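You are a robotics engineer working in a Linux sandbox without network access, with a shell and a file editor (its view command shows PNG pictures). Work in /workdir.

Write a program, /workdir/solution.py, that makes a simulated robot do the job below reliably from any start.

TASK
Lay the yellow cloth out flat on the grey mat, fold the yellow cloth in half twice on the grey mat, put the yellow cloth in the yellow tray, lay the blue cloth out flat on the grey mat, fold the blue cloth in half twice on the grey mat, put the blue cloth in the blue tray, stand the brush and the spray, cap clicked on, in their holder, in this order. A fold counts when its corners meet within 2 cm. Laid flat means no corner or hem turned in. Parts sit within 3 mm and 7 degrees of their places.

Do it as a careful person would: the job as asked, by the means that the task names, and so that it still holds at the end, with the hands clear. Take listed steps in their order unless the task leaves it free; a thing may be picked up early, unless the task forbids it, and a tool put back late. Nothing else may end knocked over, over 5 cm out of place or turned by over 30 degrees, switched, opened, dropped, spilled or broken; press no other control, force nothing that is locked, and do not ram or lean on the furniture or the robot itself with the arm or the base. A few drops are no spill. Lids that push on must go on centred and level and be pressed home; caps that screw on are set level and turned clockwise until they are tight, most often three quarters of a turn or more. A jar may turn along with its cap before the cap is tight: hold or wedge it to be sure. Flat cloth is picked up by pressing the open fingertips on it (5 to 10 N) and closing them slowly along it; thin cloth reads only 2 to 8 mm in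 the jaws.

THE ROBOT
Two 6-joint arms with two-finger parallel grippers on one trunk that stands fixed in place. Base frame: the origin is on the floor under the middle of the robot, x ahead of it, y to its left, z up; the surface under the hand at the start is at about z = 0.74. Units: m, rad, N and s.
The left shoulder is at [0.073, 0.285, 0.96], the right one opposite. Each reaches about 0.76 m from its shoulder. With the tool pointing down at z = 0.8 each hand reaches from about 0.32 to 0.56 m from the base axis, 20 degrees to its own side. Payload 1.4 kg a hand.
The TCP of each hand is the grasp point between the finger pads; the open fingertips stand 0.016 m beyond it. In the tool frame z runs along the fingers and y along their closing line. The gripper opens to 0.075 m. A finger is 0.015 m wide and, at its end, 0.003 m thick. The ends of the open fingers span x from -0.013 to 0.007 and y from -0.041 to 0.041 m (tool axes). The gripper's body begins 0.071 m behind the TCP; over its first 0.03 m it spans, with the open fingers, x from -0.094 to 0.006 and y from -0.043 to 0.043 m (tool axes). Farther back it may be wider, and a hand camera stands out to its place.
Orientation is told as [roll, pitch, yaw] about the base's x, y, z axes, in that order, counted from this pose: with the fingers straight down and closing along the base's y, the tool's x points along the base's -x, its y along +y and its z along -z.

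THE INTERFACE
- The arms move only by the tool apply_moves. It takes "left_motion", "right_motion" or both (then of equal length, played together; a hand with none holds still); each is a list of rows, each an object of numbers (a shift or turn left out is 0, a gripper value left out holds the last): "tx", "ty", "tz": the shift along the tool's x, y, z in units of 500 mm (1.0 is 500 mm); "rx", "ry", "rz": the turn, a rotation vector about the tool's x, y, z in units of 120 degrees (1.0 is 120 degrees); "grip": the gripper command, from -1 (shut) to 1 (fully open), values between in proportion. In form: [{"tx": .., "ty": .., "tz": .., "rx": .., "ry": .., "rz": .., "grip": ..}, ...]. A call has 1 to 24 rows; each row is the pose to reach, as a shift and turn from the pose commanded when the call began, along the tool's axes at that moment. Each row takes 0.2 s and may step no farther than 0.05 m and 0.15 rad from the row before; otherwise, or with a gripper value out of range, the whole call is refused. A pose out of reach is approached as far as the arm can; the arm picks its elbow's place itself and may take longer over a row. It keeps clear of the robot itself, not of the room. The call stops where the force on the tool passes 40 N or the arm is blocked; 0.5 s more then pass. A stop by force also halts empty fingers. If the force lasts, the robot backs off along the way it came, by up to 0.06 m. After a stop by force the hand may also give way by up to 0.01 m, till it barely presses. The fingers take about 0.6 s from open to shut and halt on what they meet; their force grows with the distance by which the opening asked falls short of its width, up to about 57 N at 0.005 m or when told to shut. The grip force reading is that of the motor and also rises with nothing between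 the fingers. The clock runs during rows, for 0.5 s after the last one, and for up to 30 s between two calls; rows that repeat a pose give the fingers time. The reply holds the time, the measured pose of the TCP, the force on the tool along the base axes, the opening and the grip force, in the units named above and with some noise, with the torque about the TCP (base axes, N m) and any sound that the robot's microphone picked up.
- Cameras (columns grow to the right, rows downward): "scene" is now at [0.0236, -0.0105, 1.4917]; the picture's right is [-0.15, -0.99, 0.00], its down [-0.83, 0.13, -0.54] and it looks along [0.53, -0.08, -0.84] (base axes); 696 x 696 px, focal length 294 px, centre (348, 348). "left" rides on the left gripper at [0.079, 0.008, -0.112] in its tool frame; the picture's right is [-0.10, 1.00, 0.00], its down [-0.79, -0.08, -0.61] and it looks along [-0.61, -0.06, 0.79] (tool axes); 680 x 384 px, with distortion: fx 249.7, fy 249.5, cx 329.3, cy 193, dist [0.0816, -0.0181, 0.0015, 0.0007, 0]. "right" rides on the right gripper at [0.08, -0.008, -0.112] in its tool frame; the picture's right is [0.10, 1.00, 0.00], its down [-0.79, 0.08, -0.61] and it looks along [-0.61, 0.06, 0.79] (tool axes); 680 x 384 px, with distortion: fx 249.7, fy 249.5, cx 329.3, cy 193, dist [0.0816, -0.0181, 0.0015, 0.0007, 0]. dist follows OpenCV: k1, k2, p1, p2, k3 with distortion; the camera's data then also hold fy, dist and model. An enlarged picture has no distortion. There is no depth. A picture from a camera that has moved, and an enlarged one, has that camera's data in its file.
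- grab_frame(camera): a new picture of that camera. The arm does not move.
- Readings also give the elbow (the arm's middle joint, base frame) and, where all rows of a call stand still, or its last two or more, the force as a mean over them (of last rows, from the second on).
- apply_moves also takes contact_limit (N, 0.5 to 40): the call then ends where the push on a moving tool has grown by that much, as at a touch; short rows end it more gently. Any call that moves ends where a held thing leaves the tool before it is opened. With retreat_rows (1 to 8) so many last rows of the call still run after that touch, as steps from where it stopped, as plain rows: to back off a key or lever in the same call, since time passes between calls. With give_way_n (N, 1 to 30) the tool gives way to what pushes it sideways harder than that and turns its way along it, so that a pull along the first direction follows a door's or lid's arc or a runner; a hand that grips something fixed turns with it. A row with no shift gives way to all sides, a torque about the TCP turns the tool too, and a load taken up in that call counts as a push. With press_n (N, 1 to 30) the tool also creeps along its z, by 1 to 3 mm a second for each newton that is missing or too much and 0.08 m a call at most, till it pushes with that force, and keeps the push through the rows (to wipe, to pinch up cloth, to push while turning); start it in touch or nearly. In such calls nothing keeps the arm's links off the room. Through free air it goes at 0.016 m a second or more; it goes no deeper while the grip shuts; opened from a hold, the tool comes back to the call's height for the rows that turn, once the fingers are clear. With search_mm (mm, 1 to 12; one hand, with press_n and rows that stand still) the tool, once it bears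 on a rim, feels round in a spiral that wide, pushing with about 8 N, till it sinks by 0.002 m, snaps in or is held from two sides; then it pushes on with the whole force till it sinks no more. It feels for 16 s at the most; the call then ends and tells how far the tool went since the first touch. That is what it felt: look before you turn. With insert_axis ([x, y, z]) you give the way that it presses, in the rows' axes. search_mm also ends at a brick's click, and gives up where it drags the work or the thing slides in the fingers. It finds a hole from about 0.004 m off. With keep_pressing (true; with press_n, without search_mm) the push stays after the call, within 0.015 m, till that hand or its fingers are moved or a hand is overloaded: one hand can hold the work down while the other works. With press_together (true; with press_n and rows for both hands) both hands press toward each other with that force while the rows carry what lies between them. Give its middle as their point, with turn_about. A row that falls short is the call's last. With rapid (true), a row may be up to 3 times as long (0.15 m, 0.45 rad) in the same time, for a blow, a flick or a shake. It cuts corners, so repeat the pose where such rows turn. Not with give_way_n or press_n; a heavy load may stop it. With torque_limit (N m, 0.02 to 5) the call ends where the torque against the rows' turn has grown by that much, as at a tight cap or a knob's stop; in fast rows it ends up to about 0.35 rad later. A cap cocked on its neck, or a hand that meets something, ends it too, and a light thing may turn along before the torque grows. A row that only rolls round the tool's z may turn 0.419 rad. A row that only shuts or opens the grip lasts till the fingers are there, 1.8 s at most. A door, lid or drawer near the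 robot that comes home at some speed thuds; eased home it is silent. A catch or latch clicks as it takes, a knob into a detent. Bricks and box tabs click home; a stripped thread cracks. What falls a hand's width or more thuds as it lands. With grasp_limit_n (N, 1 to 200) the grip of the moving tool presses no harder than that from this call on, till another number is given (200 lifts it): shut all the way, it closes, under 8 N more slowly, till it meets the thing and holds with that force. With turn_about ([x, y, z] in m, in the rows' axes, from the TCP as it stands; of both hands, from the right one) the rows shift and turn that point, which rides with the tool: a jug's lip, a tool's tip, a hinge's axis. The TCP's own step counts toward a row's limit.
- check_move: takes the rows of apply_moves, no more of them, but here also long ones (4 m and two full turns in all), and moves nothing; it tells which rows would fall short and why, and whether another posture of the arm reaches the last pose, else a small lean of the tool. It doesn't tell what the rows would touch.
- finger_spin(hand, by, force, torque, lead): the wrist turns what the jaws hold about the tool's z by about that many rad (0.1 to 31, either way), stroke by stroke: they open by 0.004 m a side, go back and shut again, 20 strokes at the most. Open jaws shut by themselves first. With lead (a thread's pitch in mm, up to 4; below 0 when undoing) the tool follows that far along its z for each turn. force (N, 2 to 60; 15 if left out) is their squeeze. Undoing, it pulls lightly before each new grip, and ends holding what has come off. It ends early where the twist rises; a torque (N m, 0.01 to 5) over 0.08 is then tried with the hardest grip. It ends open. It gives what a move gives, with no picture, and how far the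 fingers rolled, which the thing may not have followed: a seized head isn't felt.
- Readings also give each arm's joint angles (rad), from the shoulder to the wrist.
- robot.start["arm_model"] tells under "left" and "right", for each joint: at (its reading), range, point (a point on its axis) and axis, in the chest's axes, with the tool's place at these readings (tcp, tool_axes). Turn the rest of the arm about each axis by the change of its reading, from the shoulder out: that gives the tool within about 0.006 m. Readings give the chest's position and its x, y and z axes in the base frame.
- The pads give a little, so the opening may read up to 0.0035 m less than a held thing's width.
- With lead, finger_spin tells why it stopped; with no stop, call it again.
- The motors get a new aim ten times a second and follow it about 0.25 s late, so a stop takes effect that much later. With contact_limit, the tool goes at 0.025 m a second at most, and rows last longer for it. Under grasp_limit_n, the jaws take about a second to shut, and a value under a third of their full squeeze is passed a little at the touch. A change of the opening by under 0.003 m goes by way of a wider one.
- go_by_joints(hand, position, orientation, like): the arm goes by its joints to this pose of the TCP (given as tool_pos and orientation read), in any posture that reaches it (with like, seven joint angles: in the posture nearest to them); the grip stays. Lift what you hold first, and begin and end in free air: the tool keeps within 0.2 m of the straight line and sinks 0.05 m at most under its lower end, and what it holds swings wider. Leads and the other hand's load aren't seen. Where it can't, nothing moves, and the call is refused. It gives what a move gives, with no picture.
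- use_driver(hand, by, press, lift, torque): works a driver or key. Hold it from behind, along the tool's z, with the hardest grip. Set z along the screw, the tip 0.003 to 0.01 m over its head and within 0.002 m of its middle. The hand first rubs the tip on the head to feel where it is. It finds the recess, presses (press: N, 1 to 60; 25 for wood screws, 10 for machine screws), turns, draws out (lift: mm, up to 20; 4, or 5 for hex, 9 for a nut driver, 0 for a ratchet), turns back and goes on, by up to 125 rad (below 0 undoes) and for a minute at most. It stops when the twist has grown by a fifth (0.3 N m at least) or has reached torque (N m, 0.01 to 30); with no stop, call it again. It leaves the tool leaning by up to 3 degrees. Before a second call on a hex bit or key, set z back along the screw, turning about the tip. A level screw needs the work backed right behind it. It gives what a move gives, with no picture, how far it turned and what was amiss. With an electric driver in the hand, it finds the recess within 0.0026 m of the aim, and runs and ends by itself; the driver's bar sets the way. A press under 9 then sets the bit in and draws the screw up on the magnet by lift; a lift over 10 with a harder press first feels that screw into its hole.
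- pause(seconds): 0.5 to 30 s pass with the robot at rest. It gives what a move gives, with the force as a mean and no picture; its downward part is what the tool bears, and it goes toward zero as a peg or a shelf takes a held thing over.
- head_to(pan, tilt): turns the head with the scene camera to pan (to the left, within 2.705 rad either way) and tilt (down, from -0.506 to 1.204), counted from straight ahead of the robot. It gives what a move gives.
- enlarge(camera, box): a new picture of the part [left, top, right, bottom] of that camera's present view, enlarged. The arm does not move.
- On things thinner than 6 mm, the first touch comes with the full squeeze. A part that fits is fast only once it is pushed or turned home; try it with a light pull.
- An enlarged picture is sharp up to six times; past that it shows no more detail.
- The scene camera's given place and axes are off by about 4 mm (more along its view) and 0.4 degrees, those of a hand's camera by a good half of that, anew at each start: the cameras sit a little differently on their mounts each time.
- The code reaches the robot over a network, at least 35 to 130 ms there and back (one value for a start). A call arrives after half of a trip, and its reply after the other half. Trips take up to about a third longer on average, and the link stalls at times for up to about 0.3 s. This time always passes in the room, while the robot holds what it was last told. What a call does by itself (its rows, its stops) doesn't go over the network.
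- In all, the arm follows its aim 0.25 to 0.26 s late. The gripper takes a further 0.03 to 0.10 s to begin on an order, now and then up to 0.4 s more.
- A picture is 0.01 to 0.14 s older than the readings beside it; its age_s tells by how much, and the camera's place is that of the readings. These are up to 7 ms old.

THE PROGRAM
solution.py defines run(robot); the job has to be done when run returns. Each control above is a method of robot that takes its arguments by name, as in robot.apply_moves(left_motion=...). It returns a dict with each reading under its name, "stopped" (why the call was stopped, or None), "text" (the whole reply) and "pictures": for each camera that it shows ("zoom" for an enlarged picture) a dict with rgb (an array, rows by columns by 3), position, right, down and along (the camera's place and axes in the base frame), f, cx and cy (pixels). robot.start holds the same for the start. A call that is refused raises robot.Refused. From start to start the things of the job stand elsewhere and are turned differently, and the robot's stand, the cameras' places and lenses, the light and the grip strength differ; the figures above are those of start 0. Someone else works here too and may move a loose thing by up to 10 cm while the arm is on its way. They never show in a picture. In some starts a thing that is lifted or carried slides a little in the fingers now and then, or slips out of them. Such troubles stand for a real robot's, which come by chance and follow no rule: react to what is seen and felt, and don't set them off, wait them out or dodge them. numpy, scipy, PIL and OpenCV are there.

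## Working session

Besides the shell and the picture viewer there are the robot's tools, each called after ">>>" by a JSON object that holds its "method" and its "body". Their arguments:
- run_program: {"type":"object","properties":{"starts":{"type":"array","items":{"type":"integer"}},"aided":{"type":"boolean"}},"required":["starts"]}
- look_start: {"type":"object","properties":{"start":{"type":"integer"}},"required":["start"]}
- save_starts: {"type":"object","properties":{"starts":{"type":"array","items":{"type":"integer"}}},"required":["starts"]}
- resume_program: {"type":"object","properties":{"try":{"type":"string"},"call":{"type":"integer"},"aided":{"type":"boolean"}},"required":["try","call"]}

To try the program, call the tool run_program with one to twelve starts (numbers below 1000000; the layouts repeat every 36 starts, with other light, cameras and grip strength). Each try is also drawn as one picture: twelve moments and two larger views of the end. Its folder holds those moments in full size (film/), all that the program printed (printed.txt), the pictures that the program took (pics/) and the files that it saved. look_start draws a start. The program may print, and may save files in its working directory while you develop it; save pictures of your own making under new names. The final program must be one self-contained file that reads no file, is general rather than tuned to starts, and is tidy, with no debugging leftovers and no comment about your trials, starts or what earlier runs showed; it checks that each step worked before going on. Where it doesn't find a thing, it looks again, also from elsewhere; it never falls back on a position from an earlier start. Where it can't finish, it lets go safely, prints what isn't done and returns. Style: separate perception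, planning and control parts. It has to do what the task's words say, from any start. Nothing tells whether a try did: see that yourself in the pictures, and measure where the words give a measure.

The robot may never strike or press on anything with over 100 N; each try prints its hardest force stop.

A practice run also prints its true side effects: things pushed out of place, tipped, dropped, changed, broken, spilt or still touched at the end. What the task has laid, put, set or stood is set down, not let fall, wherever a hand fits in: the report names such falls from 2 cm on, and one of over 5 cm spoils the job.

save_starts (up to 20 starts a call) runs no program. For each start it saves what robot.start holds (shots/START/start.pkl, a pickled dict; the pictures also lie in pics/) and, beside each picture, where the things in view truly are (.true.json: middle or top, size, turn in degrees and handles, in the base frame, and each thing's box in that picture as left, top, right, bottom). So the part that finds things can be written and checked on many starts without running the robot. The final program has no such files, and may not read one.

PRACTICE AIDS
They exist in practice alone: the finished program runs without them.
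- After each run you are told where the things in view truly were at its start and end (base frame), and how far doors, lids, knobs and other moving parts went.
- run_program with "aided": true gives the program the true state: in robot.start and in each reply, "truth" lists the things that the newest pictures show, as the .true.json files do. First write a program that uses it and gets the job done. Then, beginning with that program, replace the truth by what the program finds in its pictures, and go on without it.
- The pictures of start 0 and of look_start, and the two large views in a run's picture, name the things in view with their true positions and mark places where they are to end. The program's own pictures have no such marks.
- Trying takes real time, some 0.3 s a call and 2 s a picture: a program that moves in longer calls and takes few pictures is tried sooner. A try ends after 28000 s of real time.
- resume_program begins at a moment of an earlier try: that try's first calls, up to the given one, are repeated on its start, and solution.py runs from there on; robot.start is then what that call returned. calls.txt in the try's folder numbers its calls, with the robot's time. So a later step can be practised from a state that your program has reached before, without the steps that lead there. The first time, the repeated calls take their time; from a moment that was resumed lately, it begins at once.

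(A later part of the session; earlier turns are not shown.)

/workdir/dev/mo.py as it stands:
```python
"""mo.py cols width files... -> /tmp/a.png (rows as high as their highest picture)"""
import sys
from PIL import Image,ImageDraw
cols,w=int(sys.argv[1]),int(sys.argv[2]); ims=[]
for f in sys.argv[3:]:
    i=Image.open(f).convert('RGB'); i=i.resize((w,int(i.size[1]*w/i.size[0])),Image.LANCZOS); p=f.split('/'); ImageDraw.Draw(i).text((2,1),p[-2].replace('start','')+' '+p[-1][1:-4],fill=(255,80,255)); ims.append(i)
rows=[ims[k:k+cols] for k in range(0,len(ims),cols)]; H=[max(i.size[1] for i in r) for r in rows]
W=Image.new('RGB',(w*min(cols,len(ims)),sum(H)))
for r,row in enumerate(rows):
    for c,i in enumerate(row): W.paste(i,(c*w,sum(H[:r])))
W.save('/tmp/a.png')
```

```bash
cd /workdir; cat src/75_itemhand.py src/85_itemjob.py; cat dev/e10.py; sed -n 1,40p src/20_calib.py
```

```text
# ----------------------------------------------------------------------------
# Control: taking and setting down round things
# ----------------------------------------------------------------------------

class ItemHand(Hands):
    """Works with one hand, and takes the last millimetres from that hand's camera."""

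    NUDGES = 0.0015 * np.array([[0, 0], [0, 0], [1, 0], [-1, 0], [0, 1], [0, -1]])

    def pose(self):
        return self.motion.pose(ITEM_HAND)

    def move(self, *poses, **options):
        return self.motion.move({ITEM_HAND: poses}, **options)

    def settle(self, pose, reach):
        self.motion.settle({ITEM_HAND: pose}, reach=reach, turn=0.008, tries=5)

    def grips(self, kind):
        return abs(self.motion.width(ITEM_HAND) - 2 * kind.radius) < 0.006

    def sight(self, body, reach=0.015):
        """The thing as the hand's camera sees it near where it is thought to be, or None."""
        view = self.cameras.close_up(ITEM_HAND, body.box(0.01))
        level = body.foot[2] - TABLE if body.stands else 0.0
        seen = find_body(view, body.kind, level=level, lying=not body.stands, near=(body.middle, reach), least=0.45)
        SIGHT(self, view, body, seen)  #DEV
        return seen

    def take(self, body, plan):
        """Grasp the thing. Returns it in the tool's axes, or None with the hand drawn back."""
        opening = 2 * body.kind.radius + JAW_PLAY
        seen = self.approach({ITEM_HAND: plan.before}, {ITEM_HAND: opening}) and self.sight(body)
        if not seen:
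            return None
        shift = seen.middle - body.middle
        cut = self.move(plan.before.moved(shift), plan.grasp.moved(shift), speed=0.1)
        self.settle(plan.grasp.moved(shift), 0.0012)
        seen = None if cut else self.sight(seen, 0.006)
        if seen:
            self.settle(plan.grasp.moved(seen.middle - body.middle), 0.001)
            held = in_hand(seen, self.pose())
            self.motion.grip({ITEM_HAND: 2 * body.kind.radius + 0.005})
            self.motion.grip({ITEM_HAND: 0.0})
            DBG(' took', body.kind.name, (held.foot * 1e3).round(1), held.axis.round(3), STATE(self.motion))
            if self.grips(body.kind):
                return Body(body.kind, held.foot * [1, 0, 1], unit(held.axis * [1, 0, 1]))
            self.motion.grip({ITEM_HAND: opening})
        self.move(plan.before.moved(shift), speed=0.1)
        return None

    def look_at_held(self, held):
        """The held thing where the camera sees its foot now."""
        body = carried(held, self.pose())
        view = self.cameras.close_up(ITEM_HAND, body.box(0.01))
        seen = refine_body(view, item_mask(view, held.kind.colour), body)
        SIGHT(self, view, body, seen, 'held')  #DEV
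        return held

    def set_in(self, held, axes, find_place, floor, stages):
        """Lower the held thing's foot onto the floor, pausing at the stages above it. Returns that pose, or None."""
        above = self.pose()
        for nudge in self.NUDGES:
            if not self.grips(held.kind):
                return None
            held, place = self.look_at_held(held), find_place()
            if place is None:
                return None
            end = placing(held, at(place + nudge, floor), axes)
            self.move(end.moved((above.p - end.p) * UP), speed=0.05)
            for height in stages:
                self.move(end.moved((height - floor) * UP), speed=0.03)
                DBG('  stage0', height, ((self.pose().p - end.p) * 1e3).round(1), STATE(self.motion))
                self.settle(end.moved((height - floor) * UP), 0.0006)
                DBG('  stage', height, ((self.pose().p - end.p) * 1e3).round(1), STATE(self.motion))
            self.move(end.moved(-0.002 * UP), speed=0.02)
            DBG('  down', ((self.pose().p - end.p) * 1e3).round(1), STATE(self.motion))
            self.look_at_held(held)  #DEV
            if self.pose().p[2] - end.p[2] < 0.007:
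                return end
            self.move(above, speed=0.05)
        return None

    def push(self, pose, force):
        """Press straight down from this pose, and ease off again."""
        arm, start = self.motion.arms[ITEM_HAND], self.motion.command[ITEM_HAND]
        for f in (5, 10, 15, 20, 25):  #DEV
            self.motion.play({ITEM_HAND: [(start.led(arm.give(pose, -f * UP)), 0.0)]})  #DEV
            DBG('  push', f, ((self.pose().p - pose.p) * 1e3).round(1), STATE(self.motion))
        self.motion.play({ITEM_HAND: [(start.led(arm.give(pose, -share * force * UP)), 0.0) for share in (1.0, 1.0, 0.6, 0.3, 0.1)]})
        DBG('  pushed', force, ((self.pose().p - pose.p) * 1e3).round(1), STATE(self.motion))

    def release(self, kind, pose, after):
        """Take the sideways load off the thing, open, and draw the fingers clear."""
        now = self.pose()
        self.motion.grip({ITEM_HAND: 2 * kind.radius + 0.004})
        self.motion.grip({ITEM_HAND: 2 * kind.radius + JAW_PLAY})
        DBG('  released', ((self.pose().p - now.p) * 1e3).round(1), STATE(self.motion))
        self.move(now.moved(after), speed=0.1)

    def transfer(self, body, plan, find_place, floor, stages, force=0.0):
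        """Take the thing to its place, or else back to where it was. Returns whether it got there."""
        held = self.take(body, plan)
        end = None
        if held:
            start = self.pose()
            self.move(*plan.way, speed=0.15)
            DBG(' carried', STATE(self.motion))
            end = self.set_in(held, plan.way[-1].R, find_place, floor, stages)
            if end:
                if force:
                    self.push(end, force)
                self.release(body.kind, end, plan.after)
            elif self.grips(body.kind):
                self.move(*plan.way[::-1], start.moved(0.01 * UP), speed=0.15)
                self.move(start.moved(-0.002 * UP), speed=0.03)
                self.release(body.kind, start, plan.before.p - plan.grasp.p)
        self.park([ITEM_HAND])
        return bool(end)


# ----------------------------------------------------------------------------
# The job: brush, cap and spray
# ----------------------------------------------------------------------------

class ItemJob:
    """Stands the brush and the capped spray in their holder."""

    ATTEMPTS = 5
    CAP_FORCE = 30.0

    def __init__(self, motion, cameras, room):
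        self.cameras, self.room, self.hand = cameras, room, ItemHand(motion, cameras, room)
        self.holder, self.bodies, self.view = None, {}, None

    def note(self, view):
        """Enter the holder and the things that this picture shows, unless they are known already."""
        self.holder = self.holder or find_holder(view)
        for kind in (BRUSH, SPRAY, CAP):
            if kind in self.bodies:
                continue
            hidden = np.zeros(view.rgb.shape[:2], np.uint8)
            for body in self.bodies.values():
                hidden |= hull_mask(view, body.box(0.0)) * (kind is CAP)
            if self.holder and kind in SOCKETS and stands_in(view, kind, socket_place(self.holder, kind)):
                body = Body(kind, at(socket_place(self.holder, kind), HOLDER_FLOOR), UP)
            else:
                body = find_body(view, kind, hidden, least=0.75 if kind is CAP else 0.55)
            if body:
                self.bodies[kind] = body

    def look(self):
        """Find what the scene camera shows, and keep the arms clear of it from now on."""
        self.view = self.cameras.scene(self.room.mat.place([[-0.22, -0.1], [0.22, -0.1], [-0.22, -0.64], [0.2, -0.64]]))
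        self.bodies = {}
        self.note(self.view)
        self.enter()
        SAVE('items', self.view)
        DBG('look', {k.name: TRUTH(self.hand, b) for k, b in self.bodies.items()}, NOW(self.hand.motion))

    def enter(self):
        things = {kind.name: body.balls() for kind, body in self.bodies.items()}
        things["clutter"] = clutter_balls(self.view, self.room.mat, self.bodies.values())
        things["holder"] = holder_balls(self.holder) if self.holder else []
        for name in (BRUSH.name, SPRAY.name, CAP.name, "clutter", "holder"):
            self.room.things.pop(name, None)
        self.room.things.update({name: balls for name, balls in things.items() if len(balls)})

    def find(self, *kinds):
        """Look for these things and the holder: from the head, then with the arm aside, then from the hand."""
        self.look()
        for x, y, yaw in ((-0.12, -0.12, 0.5), (-0.1, -0.3, -0.6), (-0.12, -0.48, 0.2)):
            if self.holder and all(kind in self.bodies for kind in kinds):
                break
            point = np.maximum(at(self.room.mat.place([x, y]), 0.26), [0.3, -1.0, 0.0])
            hold = reachable_hold(self.room, ITEM_HAND, point, yaw)
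            if hold and self.hand.approach({ITEM_HAND: hold.pose()}, {ITEM_HAND: FULL_OPENING}):
                self.note(self.cameras.scene(self.room.mat.place([0.0, -0.37]), 0.3))
                self.note(self.cameras.whole(ITEM_HAND))
                self.enter()
            self.hand.park([ITEM_HAND])
        missing = [kind.name for kind in kinds if kind not in self.bodies] + ["holder"] * (not self.holder)
        if missing:
            raise Failed("not found: " + ", ".join(missing))
        return [self.bodies[kind] for kind in kinds]

    def socket_seen(self, kind):
        corners = self.holder.place(SQUARE * (HOLDER_HALF + 0.01))
        view = self.cameras.close_up(ITEM_HAND, [at(corner) for corner in corners])
        holder = find_holder(view, self.holder)
        SAVE('holder', view)
        DBG('  holder', holder and (((holder.middle - self.holder.middle) * 1e3).round(1), round(np.degrees(holder.yaw), 1)))
        return socket_place(holder or self.holder, kind)

    def set_aside(self, body):
        """Stand a thing on the empty mat, where the hand has room. Returns whether it was moved."""
        for offset in itertools.product((-0.04, 0.05, -0.1), (-0.11, -0.03)):
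            place = self.room.mat.place(offset)
            if all(norm(other.foot[:2] - place) > 0.085 for other in self.bodies.values()):
                plan = plan_transfer(self.room, body, at(place), 0.03)
                if plan:
                    return self.hand.transfer(body, plan, lambda: place, 0.0, ())
        return False

    def make_room(self, body):
        """Set the thing aside, or else the nearest other one that stands free."""
        free = [other for other in self.bodies.values() if other.foot[2] < TABLE + 0.001 or not other.stands]
        if not any(self.set_aside(other) for other in sorted(free, key=lambda other: norm(other.foot - body.foot))):
            raise Failed(f"the hand has no way to the {body.kind.name}")

    def stand_in_holder(self, kind):
        for attempt in range(self.ATTEMPTS + 1):
            body, = self.find(kind)
            socket = socket_place(self.holder, kind)
            if body.stands and norm(body.foot[:2] - socket) < 0.003:
                return
            if attempt < self.ATTEMPTS:
                plan = plan_transfer(self.room, body, at(socket, HOLDER_FLOOR), HOLDER_RIM + 0.012)
                if plan:
                    self.hand.transfer(body, plan, lambda: self.socket_seen(kind), HOLDER_FLOOR, [HOLDER_RIM + 0.003])
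                else:
                    self.make_room(body)
        raise Failed(f"the {kind.name} does not stand in the holder")

    def put_cap_on(self):
        for attempt in range(self.ATTEMPTS + 1):
            spray, = self.find(SPRAY)
            gap = cap_gap(self.cameras.scene(spray.foot[:2], 0.03, 0.11), spray)
            DBG('cap gap', gap)
            if gap is not None:
                return
            if attempt < self.ATTEMPTS:
                spray, cap = self.find(SPRAY, CAP)
                plan = plan_transfer(self.room, cap, spray.foot + CAP_SEAT * UP, NOZZLE_TOP - CAP_SEAT + 0.014, [SPRAY.name])

                def spray_seen():
                    seen = self.hand.sight(spray)
                    return seen and seen.foot[:2]

                if plan:
                    self.hand.transfer(cap, plan, spray_seen, CAP_SEAT, [NOZZLE_TOP + 0.003, 0.083], self.CAP_FORCE)
                else:
                    self.make_room(cap)
        raise Failed("the cap is not on the spray")


def run(robot):
    try:
        m = Motion(robot); c = Cameras(m); mat = set_up(m, c); room = Room(m.arms, mat); DBG(mat, NOW(m)); c.whole('scene')
        room.things['blue tray'] = rim_balls(find_tray(c.scene(mat.place([[-0.24, -0.08], [0.25, -0.47]])), 'blue'))
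        a = m.lead('left'); m.adrift['left'] = True; m.resume_command('left'); DBG('resume', m.adrift, a.p, m.lead('left').p, NOW(m))
        job = ItemJob(m, c, room); job.ATTEMPTS = 2
        for step in (lambda: job.stand_in_holder(BRUSH), job.put_cap_on, lambda: job.stand_in_holder(SPRAY)):
            try: step(); DBG('STEP OK', NOW(m))
            except Failed as e: DBG('FAILED', e)
    except Exception:
        import traceback; DBG(traceback.format_exc())

# ----------------------------------------------------------------------------
# Perception: the mat, and the cameras' and arms' errors measured against it
# ----------------------------------------------------------------------------

SQUARE = np.array([[-1.0, -1.0], [1.0, -1.0], [1.0, 1.0], [-1.0, 1.0]])


@dataclass
class Square:
    """The mat or a tray."""
    middle: np.ndarray
    yaw: float

    def place(self, offsets):
        return self.middle + turned(offsets, self.yaw)

    def offset(self, places):
        return turned(np.asarray(places, float) - self.middle, -self.yaw)

    def outline(self, count=60):
        """Points along the four edges, and their outward normals."""
        corners = self.place(SQUARE * MAT_HALF)
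        points, normals = [], []
        for a, b in zip(corners, np.roll(corners, -1, 0)):
            points += [at(a + share * (b - a)) for share in np.linspace(0.02, 0.98, count)]
            normals += [np.r_[-left_of(unit(b - a)), 0.0]] * count
        return np.array(points), np.array(normals)


def brightness(rgb):
    return rgb.astype(np.float32).mean(-1)


def saturation(rgb):
    high = rgb.max(-1).astype(np.float32)
    return (high - rgb.min(-1)) / (high + 1)


def find_mat(view):
```

```bash
cd /workdir; ls -d runs/02[23]*; for d in runs/023_*; do echo $d; grep -v "stage0" $d/log.txt | sed -n '/cap gap/,/STEP\|FAILED/p' | cut -c1-170 | head -34; done; python3 dev/mo.py 3 510 $(ls runs/023_*/d*_held_cap.jpg | head -6)
```

```text
runs/022_start0
runs/022_start18
runs/022_start5
runs/023_start0
runs/023_start18
runs/023_start0
runs/023_start18grep: runs/023_start0/log.txt: No such file or directory
grep: runs/023_start18/log.txt: No such file or directory
ls: cannot access 'runs/023_*/d*_held_cap.jpg': No such file or directory
Traceback (most recent call last):
AttributeError: '_idat' object has no attribute 'fileno'

During handling of the above exception, another exception occurred:

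Traceback (most recent call last):
  File "/workdir/dev/mo.py", line 11, in <module>
    W.save('/tmp/a.png')
    ~~~~~~^^^^^^^^^^^^^^
ValueError: cannot write empty image
```

View /tmp/a.png

```bash
cd /workdir; ls runs/023_start0 runs/022_start0 | tr '\n' ' '; for d in runs/022_*; do echo; echo $d; grep -v "stage0" $d/log.txt | sed -n '/cap gap/,/STEP\|FAILED/p' | cut -c1-150 | head -30; done; python3 dev/mo.py 3 510 $(ls runs/022_*/d*_held_cap.jpg | head -9)
```

```text
runs/022_start0: calls.txt d001_items.pk d002_sight_brush.jpg d003_sight_brush.pk d004_sight_brush.jpg d005_sight_brush.pk d006_held_brush.jpg d007_held_brush.pk d008_holder.pk d009_held_brush.jpg d010_held_brush.pk d011_items.pk d012_items.pk d013_items.pk d014_sight_cap.jpg d015_sight_cap.pk d016_sight_cap.jpg d017_sight_cap.pk d018_held_cap.jpg d019_held_cap.pk d020_sight_spray.jpg d021_sight_spray.pk d022_held_cap.jpg d023_held_cap.pk d024_held_cap.jpg d025_held_cap.pk d026_sight_spray.jpg d027_sight_spray.pk d028_held_cap.jpg d029_held_cap.pk d030_held_cap.jpg d031_held_cap.pk d032_sight_spray.jpg d033_sight_spray.pk d034_held_cap.jpg d035_held_cap.pk d036_held_cap.jpg d037_held_cap.pk d038_sight_spray.jpg d039_sight_spray.pk d040_held_cap.jpg d041_held_cap.pk d042_held_cap.jpg d043_held_cap.pk d044_sight_spray.jpg d045_sight_spray.pk d046_held_cap.jpg d047_held_cap.pk d048_held_cap.jpg d049_held_cap.pk d050_sight_spray.jpg d051_sight_spray.pk d052_held_cap.jpg d053_held_cap.pk d054_items.pk d055_items.pk d056_sight_cap.jpg d057_sight_cap.pk d058_sight_cap.jpg d059_sight_cap.pk d060_held_cap.jpg d061_held_cap.pk d062_sight_spray.jpg d063_sight_spray.pk d064_held_cap.jpg d065_held_cap.pk d066_held_cap.jpg d067_held_cap.pk d068_sight_spray.jpg d069_sight_spray.pk d070_held_cap.jpg d071_held_cap.pk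 d072_held_cap.jpg d073_held_cap.pk d074_sight_spray.jpg d075_sight_spray.pk d076_held_cap.jpg d077_held_cap.pk d078_held_cap.jpg d079_held_cap.pk d080_sight_spray.jpg d081_sight_spray.pk d082_held_cap.jpg d083_held_cap.pk d084_held_cap.jpg d085_held_cap.pk d086_sight_spray.jpg d087_sight_spray.pk d088_held_cap.jpg d089_held_cap.pk d090_held_cap.jpg d091_held_cap.pk d092_sight_spray.jpg d093_sight_spray.pk d094_held_cap.jpg d095_held_cap.pk d096_items.pk d097_items.pk d098_sight_spray.jpg d099_sight_spray.pk d100_sight_spray.jpg d101_sight_spray.pk d102_held_spray.jpg d103_held_spray.pk d104_holder.pk d105_held_spray.jpg d106_held_spray.pk d107_items.pk film film.png log.txt pics printed.txt solution.py texts.txt  runs/023_start0: calls.txt film film.png pics printed.txt rec.pk solution.py texts.txt 
runs/022_start0
cap gap None
look {'brush': 'err[1.3, -1.6, -1.0] tilt0', 'spray': 'err[1.5, -1.6, 0.0] tilt0', 'cap': 'err[1.4, -0.4, 0.5] tilt0'} [#77 t=74.9 real=164]
  sight cap expected err[1.4, -0.4, 0.5] tilt0 seen ([-1.8, -0.7, 0.0], 'err[-0.4, -1.1, 0.5] tilt0', 0.93)
  sight cap expected err[-0.4, -1.1, 0.5] tilt0 seen ([-1.3, -0.5, 0.0], 'err[-1.7, -1.7, 0.5] tilt0', 0.9)
 took cap [ 5.1 -0.8 22.7] [-0.2   0.   -0.98] r [ 0.327 -0.316] z=5.1 tilt=0.1 w=22.5 g=57 F=[ 2.  1. -0.] t=89.5 #86
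 carried r [ 0.377 -0.54 ] z=113.8 tilt=-0.3 w=22.5 g=57 F=[-4.  3. -1.] t=92.5 #87
  held cap expected err[-1.9, -1.2, -0.2] tilt0 seen ([2.4, -2.8, 0.0], 'err[0.5, -4.0, -0.2] tilt0', 0.43)
  sight spray expected err[1.5, -1.6, 0.0] tilt0 seen ([-0.9, -2.1, 0.0], 'err[0.7, -3.6, 0.0] tilt0', 1.0)
  stage 0.095 [ 0.1  1.3 29.7] r [ 0.376 -0.541] z=102.2 tilt=-0.0 w=22.5 g=57 F=[ 4. -4. -1.] t=99.3 #98
  stage 0.083 [ 0.2  0.3 17.6] r [ 0.376 -0.542] z=90.1 tilt=-0.1 w=22.5 g=56 F=[ 3. -2. -0.] t=104.8 #104
  down [-0.2 -0.9 12.6] r [ 0.376 -0.543] z=85.1 tilt=0.1 w=22.5 g=58 F=[-1.  2.  9.] t=107.0 #105
  held cap expected err[-2.5, -1.5, -0.9] tilt0 seen ([2.5, -2.4, 0.0], 'err[0.0, -3.9, -0.9] tilt0', 0.47)
  held cap expected err[-0.9, -0.6, 0.1] tilt1 seen ([1.8, -2.9, 0.0], 'err[0.8, -3.5, 0.1] tilt1', 0.49)
  sight spray expected err[1.5, -1.6, 0.0] tilt0 seen ([0.3, -1.4, 0.0], 'err[1.8, -3.0, 0.0] tilt0', 1.0)
  stage 0.095 [-0.3  0.4 29.1] r [ 0.377 -0.541] z=101.6 tilt=0.1 w=22.5 g=57 F=[-2.  2. -2.] t=113.7 #116
  stage 0.083 [ 2.1 -1.1 24.2] r [ 0.38  -0.543] z=96.7 tilt=0.2 w=22.5 g=57 F=[-0.  1. 10.] t=119.0 #122
  down [ 2.1 -2.4 24.1] r [ 0.38  -0.544] z=96.6 tilt=-0.1 w=22.5 g=57 F=[ 0. -0. 15.] t=120.2 #123
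  held cap expected err[-1.9, -1.5, -1.4] tilt1 seen ([2.0, -1.8, 0.0], 'err[0.1, -3.3, -1.4] tilt1', 0.43)
  held cap expected err[-0.9, -0.2, -0.5] tilt1 seen ([1.8, -1.8, 0.0], 'err[0.9, -2.0, -0.5] tilt1', 0.5)
  sight spray expected err[0.5, -0.6, 0.0] tilt0 seen ([0.5, -2.0, 0.0], 'err[1.0, -2.5, 0.0] tilt0', 1.0)
  stage 0.095 [ 0.1  0.4 28.6] r [ 0.379 -0.542] z=101.1 tilt=-0.0 w=22.5 g=57 F=[ 2. -1.  0.] t=127.5 #135
  stage 0.083 [ 0.9 -0.7 24.4] r [ 0.38  -0.543] z=96.9 tilt=-0.0 w=22.5 g=57 F=[-0. -1. 11.] t=133.0 #141
  down [ 1.7 -1.7 24.2] r [ 0.381 -0.544] z=96.7 tilt=-0.2 w=22.5 g=57 F=[-0.  1. 14.] t=134.2 #142
  held cap expected err[-1.6, -1.3, -1.3] tilt1 seen ([1.9, -1.2, 0.0], 'err[0.3, -2.5, -1.3] tilt1', 0.44)
  held cap expected err[-0.5, -0.2, -0.1] tilt1 seen ([1.9, -2.1, 0.0], 'err[1.4, -2.3, -0.1] tilt1', 0.49)
  sight spray expected err[0.5, -0.6, 0.0] tilt0 seen ([0.8, -2.3, 0.0], 'err[1.4, -2.9, 0.0] tilt0', 1.0)
  stage 0.095 [-0.2  0.  28.9] r [ 0.376 -0.543] z=101.4 tilt=-0.0 w=22.5 g=57 F=[-1.  0.  0.] t=139.9 #152
  stage 0.083 [ 0.2  1.  16.6] r [ 0.377 -0.542] z=89.1 tilt=-0.0 w=22.5 g=58 F=[ 3. -2.  0.] t=144.9 #158
  down [-0.2 -0.4 12.7] r [ 0.376 -0.543] z=85.2 tilt=0.1 w=22.5 g=57 F=[ 2. -2. 10.] t=146.9 #159
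  held cap expected err[-2.3, -1.3, -0.8] tilt0 seen ([1.7, -2.3, 0.0], 'err[-0.6, -3.6, -0.8] tilt0', 0.47)

runs/022_start18
cap gap None
look {'brush': 'err[0.3, -0.5, -1.0] tilt0', 'spray': 'err[0.9, -1.5, 0.0] tilt0', 'cap': 'err[1.0, -0.2, 0.5] tilt0'} [#68 t=69.3 real=157]
  sight spray expected err[0.9, -1.5, 0.0] tilt0 seen ([-2.3, -3.2, 0.0], 'err[-1.4, -4.7, 0.0] tilt0', 1.0)
  sight spray expected err[-1.4, -4.7, 0.0] tilt0 seen ([-0.8, 0.4, 0.0], 'err[-2.2, -4.2, 0.0] tilt0', 1.0)
 took spray [13.9 -0.9 44.9] [-0.296 -0.001 -0.955] r [ 0.337 -0.432] z=30.2 tilt=-0.1 w=30.6 g=50 F=[-1. -0. -0.] t=109.7 #79
 carried r [ 0.394 -0.055] z=57.8 tilt=-0.1 w=30.6 g=50 F=[ 0.  2. -0.] t=114.1 #80
  held spray expected err[0.1, -2.5, -0.4] tilt0 seen ([-0.0, 0.5, 0.0], 'err[0.1, -2.0, -0.4] tilt0', 0.95)
  down [-0.3 -0.3 -0.8] r [ 0.394 -0.054] z=29.4 tilt=-0.0 w=30.6 g=50 F=[ 0. -1.  3.] t=117.5 #84
  held spray expected err[-0.3, -1.3, -0.8] tilt0 seen ([0.6, -0.7, 0.0], 'err[0.3, -2.0, -0.8] tilt0', 0.95)
  released [ 0.3  0.3 -1.1] r [ 0.395 -0.054] z=28.3 tilt=0.1 w=53.6 g=0 F=[-0.  0.  2.] t=120.2 #88
look {'brush': 'err[0.3, -0.5, -1.0] tilt0', 'spray': 'err[0.9, 0.0, 0.0] tilt0', 'cap': 'err[1.0, -0.1, 0.5] tilt0'} [#91 t=124.2 real=267]
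cap gap None
look {'brush': 'err[0.3, -0.5, -1.0] tilt0', 'spray': 'err[0.8, 0.0, 0.0] tilt0', 'cap': 'err[1.0, -0.2, 0.5] tilt0'} [#93 t=124.2 real=273]
  sight cap expected err[1.0, -0.2, 0.5] tilt0 seen ([-3.9, -3.4, 0.0], 'err[-2.9, -3.6, 0.5] tilt0', 0.93)
  sight cap expected err[-2.9, -3.6, 0.5] tilt0 seen ([-1.2, 2.2, 0.0], 'err[-4.0, -1.4, 0.5] tilt0', 0.47)
 took cap [-7.6  0.2 21.7] [ 0.295 -0.001 -0.955] r [ 0.258 -0.401] z=6.2 tilt=0.1 w=22.7 g=50 F=[ 2. -1.  1.] t=139.4 #105
 carried r [ 0.388 -0.049] z=114.5 tilt=0.2 w=22.7 g=50 F=[6. 2. 1.] t=143.8 #106
  held cap expected err[-2.8, -0.8, -0.2] tilt0 seen ([0.0, 1.3, 0.0], 'err[-2.7, 0.6, -0.2] tilt0', 0.31)
  sight spray expected err[0.8, 0.0, 0.0] tilt0 seen ([-4.2, -0.4, 0.0], 'err[-3.5, -0.3, 0.0] tilt0', 1.0)
  stage 0.095 [ 1.3 -1.1 28.4] r [ 0.384 -0.049] z=100.7 tilt=-0.1 w=22.7 g=50 F=[-0.  0.  1.] t=150.6 #117
  stage 0.083 [ 1.6 -0.2 18.2] r [ 0.384 -0.048] z=90.5 tilt=0.1 w=22.7 g=49 F=[4. 2. 0.] t=155.6 #123
  down [-1.   1.7 12.1] r [ 0.381 -0.046] z=84.4 tilt=0.8 w=22.7 g=50 F=[6. 1. 7.] t=157.6 #124
  held cap expected err[-2.5, -0.4, -2.4] tilt1 seen ([0.6, -0.2, 0.0], 'err[-2.0, -0.7, -2.4] tilt1', 0.37)
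  held cap expected err[-1.4, -2.4, -0.2] tilt0 seen ([-0.3, 1.1, 0.0], 'err[-1.7, -1.3, -0.2] tilt0', 0.3)
  sight spray expected err[0.8, 0.0, 0.0] tilt0 seen ([-3.3, -2.1, 0.0], 'err[-2.5, -2.0, 0.0] tilt0', 1.0)
  stage 0.095 [-1.8 -0.9 27.7] r [ 0.382 -0.05 ] z=99.9 tilt=-0.3 w=22.7 g=50 F=[ 0. -0. -0.] t=166.6 #138
  stage 0.083 [-0.4  0.1 16.2] r [ 0.383 -0.049] z=88.4 tilt=0.0 w=22.8 g=50 F=[ 5.  1. -0.] t=171.7 #144
  down [-2.1  1.4  2.1] r [ 0.381 -0.048] z=74.3 tilt=0.3 w=22.8 g=50 F=[-4. -1.  3.] t=173.7 #145
  held cap expected err[-2.7, -1.5, -1.4] tilt1 seen ([0.4, -0.1, 0.0], 'err[-2.3, -1.6, -1.4] tilt1', 0.37)
  push 5 [ 0.4 -0.   0.2] r [ 0.384 -0.049] z=72.4 tilt=0.4 w=22.8 g=50 F=[3. 2. 9.] t=174.8 #148

runs/022_start5
cap gap None
look {'brush': 'err[1.3, -0.5, -1.0] tilt0', 'spray': 'err[0.6, -1.5, 0.0] tilt0', 'cap': 'err[0.9, -0.0, 0.5] tilt0'} [#74 t=71.5 real=161]
  sight cap expected err[0.9, -0.0, 0.5] tilt0 seen ([-2.1, -0.7, 0.0], 'err[-1.2, -0.7, 0.5] tilt0', 0.88)
  sight cap expected err[-1.2, -0.7, 0.5] tilt0 seen ([-0.1, 0.5, 0.0], 'err[-1.3, -0.2, 0.5] tilt0', 0.9)
 took cap [-10.4  -0.5  20. ] [ 0.479  0.002 -0.878] r [ 0.242 -0.34 ] z=6.3 tilt=0.1 w=22.6 g=50 F=[ 0. -1. -0.] t=87.0 #85
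 carried r [ 0.222 -0.52 ] z=111.5 tilt=0.3 w=22.6 g=50 F=[ 3. -2. -0.] t=90.2 #86
  held cap expected err[0.2, -1.2, 0.9] tilt1 seen ([-0.2, 0.9, 0.0], 'err[-0.1, -0.3, 0.9] tilt1', 0.4)
  sight spray expected err[0.6, -1.5, 0.0] tilt0 seen None
  released [ 0.4 -0.1 -0.4] r [ 0.242 -0.341] z=5.8 tilt=0.0 w=45.8 g=0 F=[-3.  0.  2.] t=97.3 #94
look {'brush': 'err[1.3, -0.5, -1.0] tilt0', 'spray': 'err[0.4, -1.6, 0.0] tilt0', 'cap': 'err[1.2, -0.7, 0.5] tilt0'} [#97 t=100.6 real=245]
cap gap None
look {'brush': 'err[1.3, -0.5, -1.0] tilt0', 'spray': 'err[0.7, -1.5, 0.0] tilt0', 'cap': 'err[1.3, -0.7, 0.5] tilt0'} [#99 t=100.6 real=250]
  sight cap expected err[1.3, -0.7, 0.5] tilt0 seen ([-2.1, -1.3, 0.0], 'err[-0.8, -2.0, 0.5] tilt0', 1.0)
  sight cap expected err[-0.8, -2.0, 0.5] tilt0 seen ([-0.8, 0.2, 0.0], 'err[-1.6, -1.8, 0.5] tilt0', 0.77)
 took cap [-10.5  -0.4  19.9] [ 0.479 -0.001 -0.878] r [ 0.244 -0.335] z=6.2 tilt=0.2 w=22.8 g=53 F=[ 1. -0. -0.] t=114.5 #111
 carried r [ 0.222 -0.52 ] z=114.2 tilt=-0.1 w=22.8 g=53 F=[ 1. -1.  1.] t=117.6 #112
  held cap expected err[-0.7, -1.1, 0.7] tilt0 seen ([0.7, 1.2, 0.0], 'err[-0.0, 0.1, 0.7] tilt0', 0.4)
  sight spray expected err[0.7, -1.5, 0.0] tilt0 seen None
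  released [ 2.5 -0.3 -3. ] r [ 0.245 -0.335] z=2.8 tilt=0.2 w=45.9 g=0 F=[-2.  1.  1.] t=124.8 #120
look {'brush': 'err[1.3, -0.5, -1.0] tilt0', 'spray': 'err[0.5, -1.5, 0.0] tilt0', 'cap': 'err[1.7, -0.3, 0.5] tilt0'} [#123 t=128.1 real=309]
cap gap None
FAILED the cap is not on the spray
```

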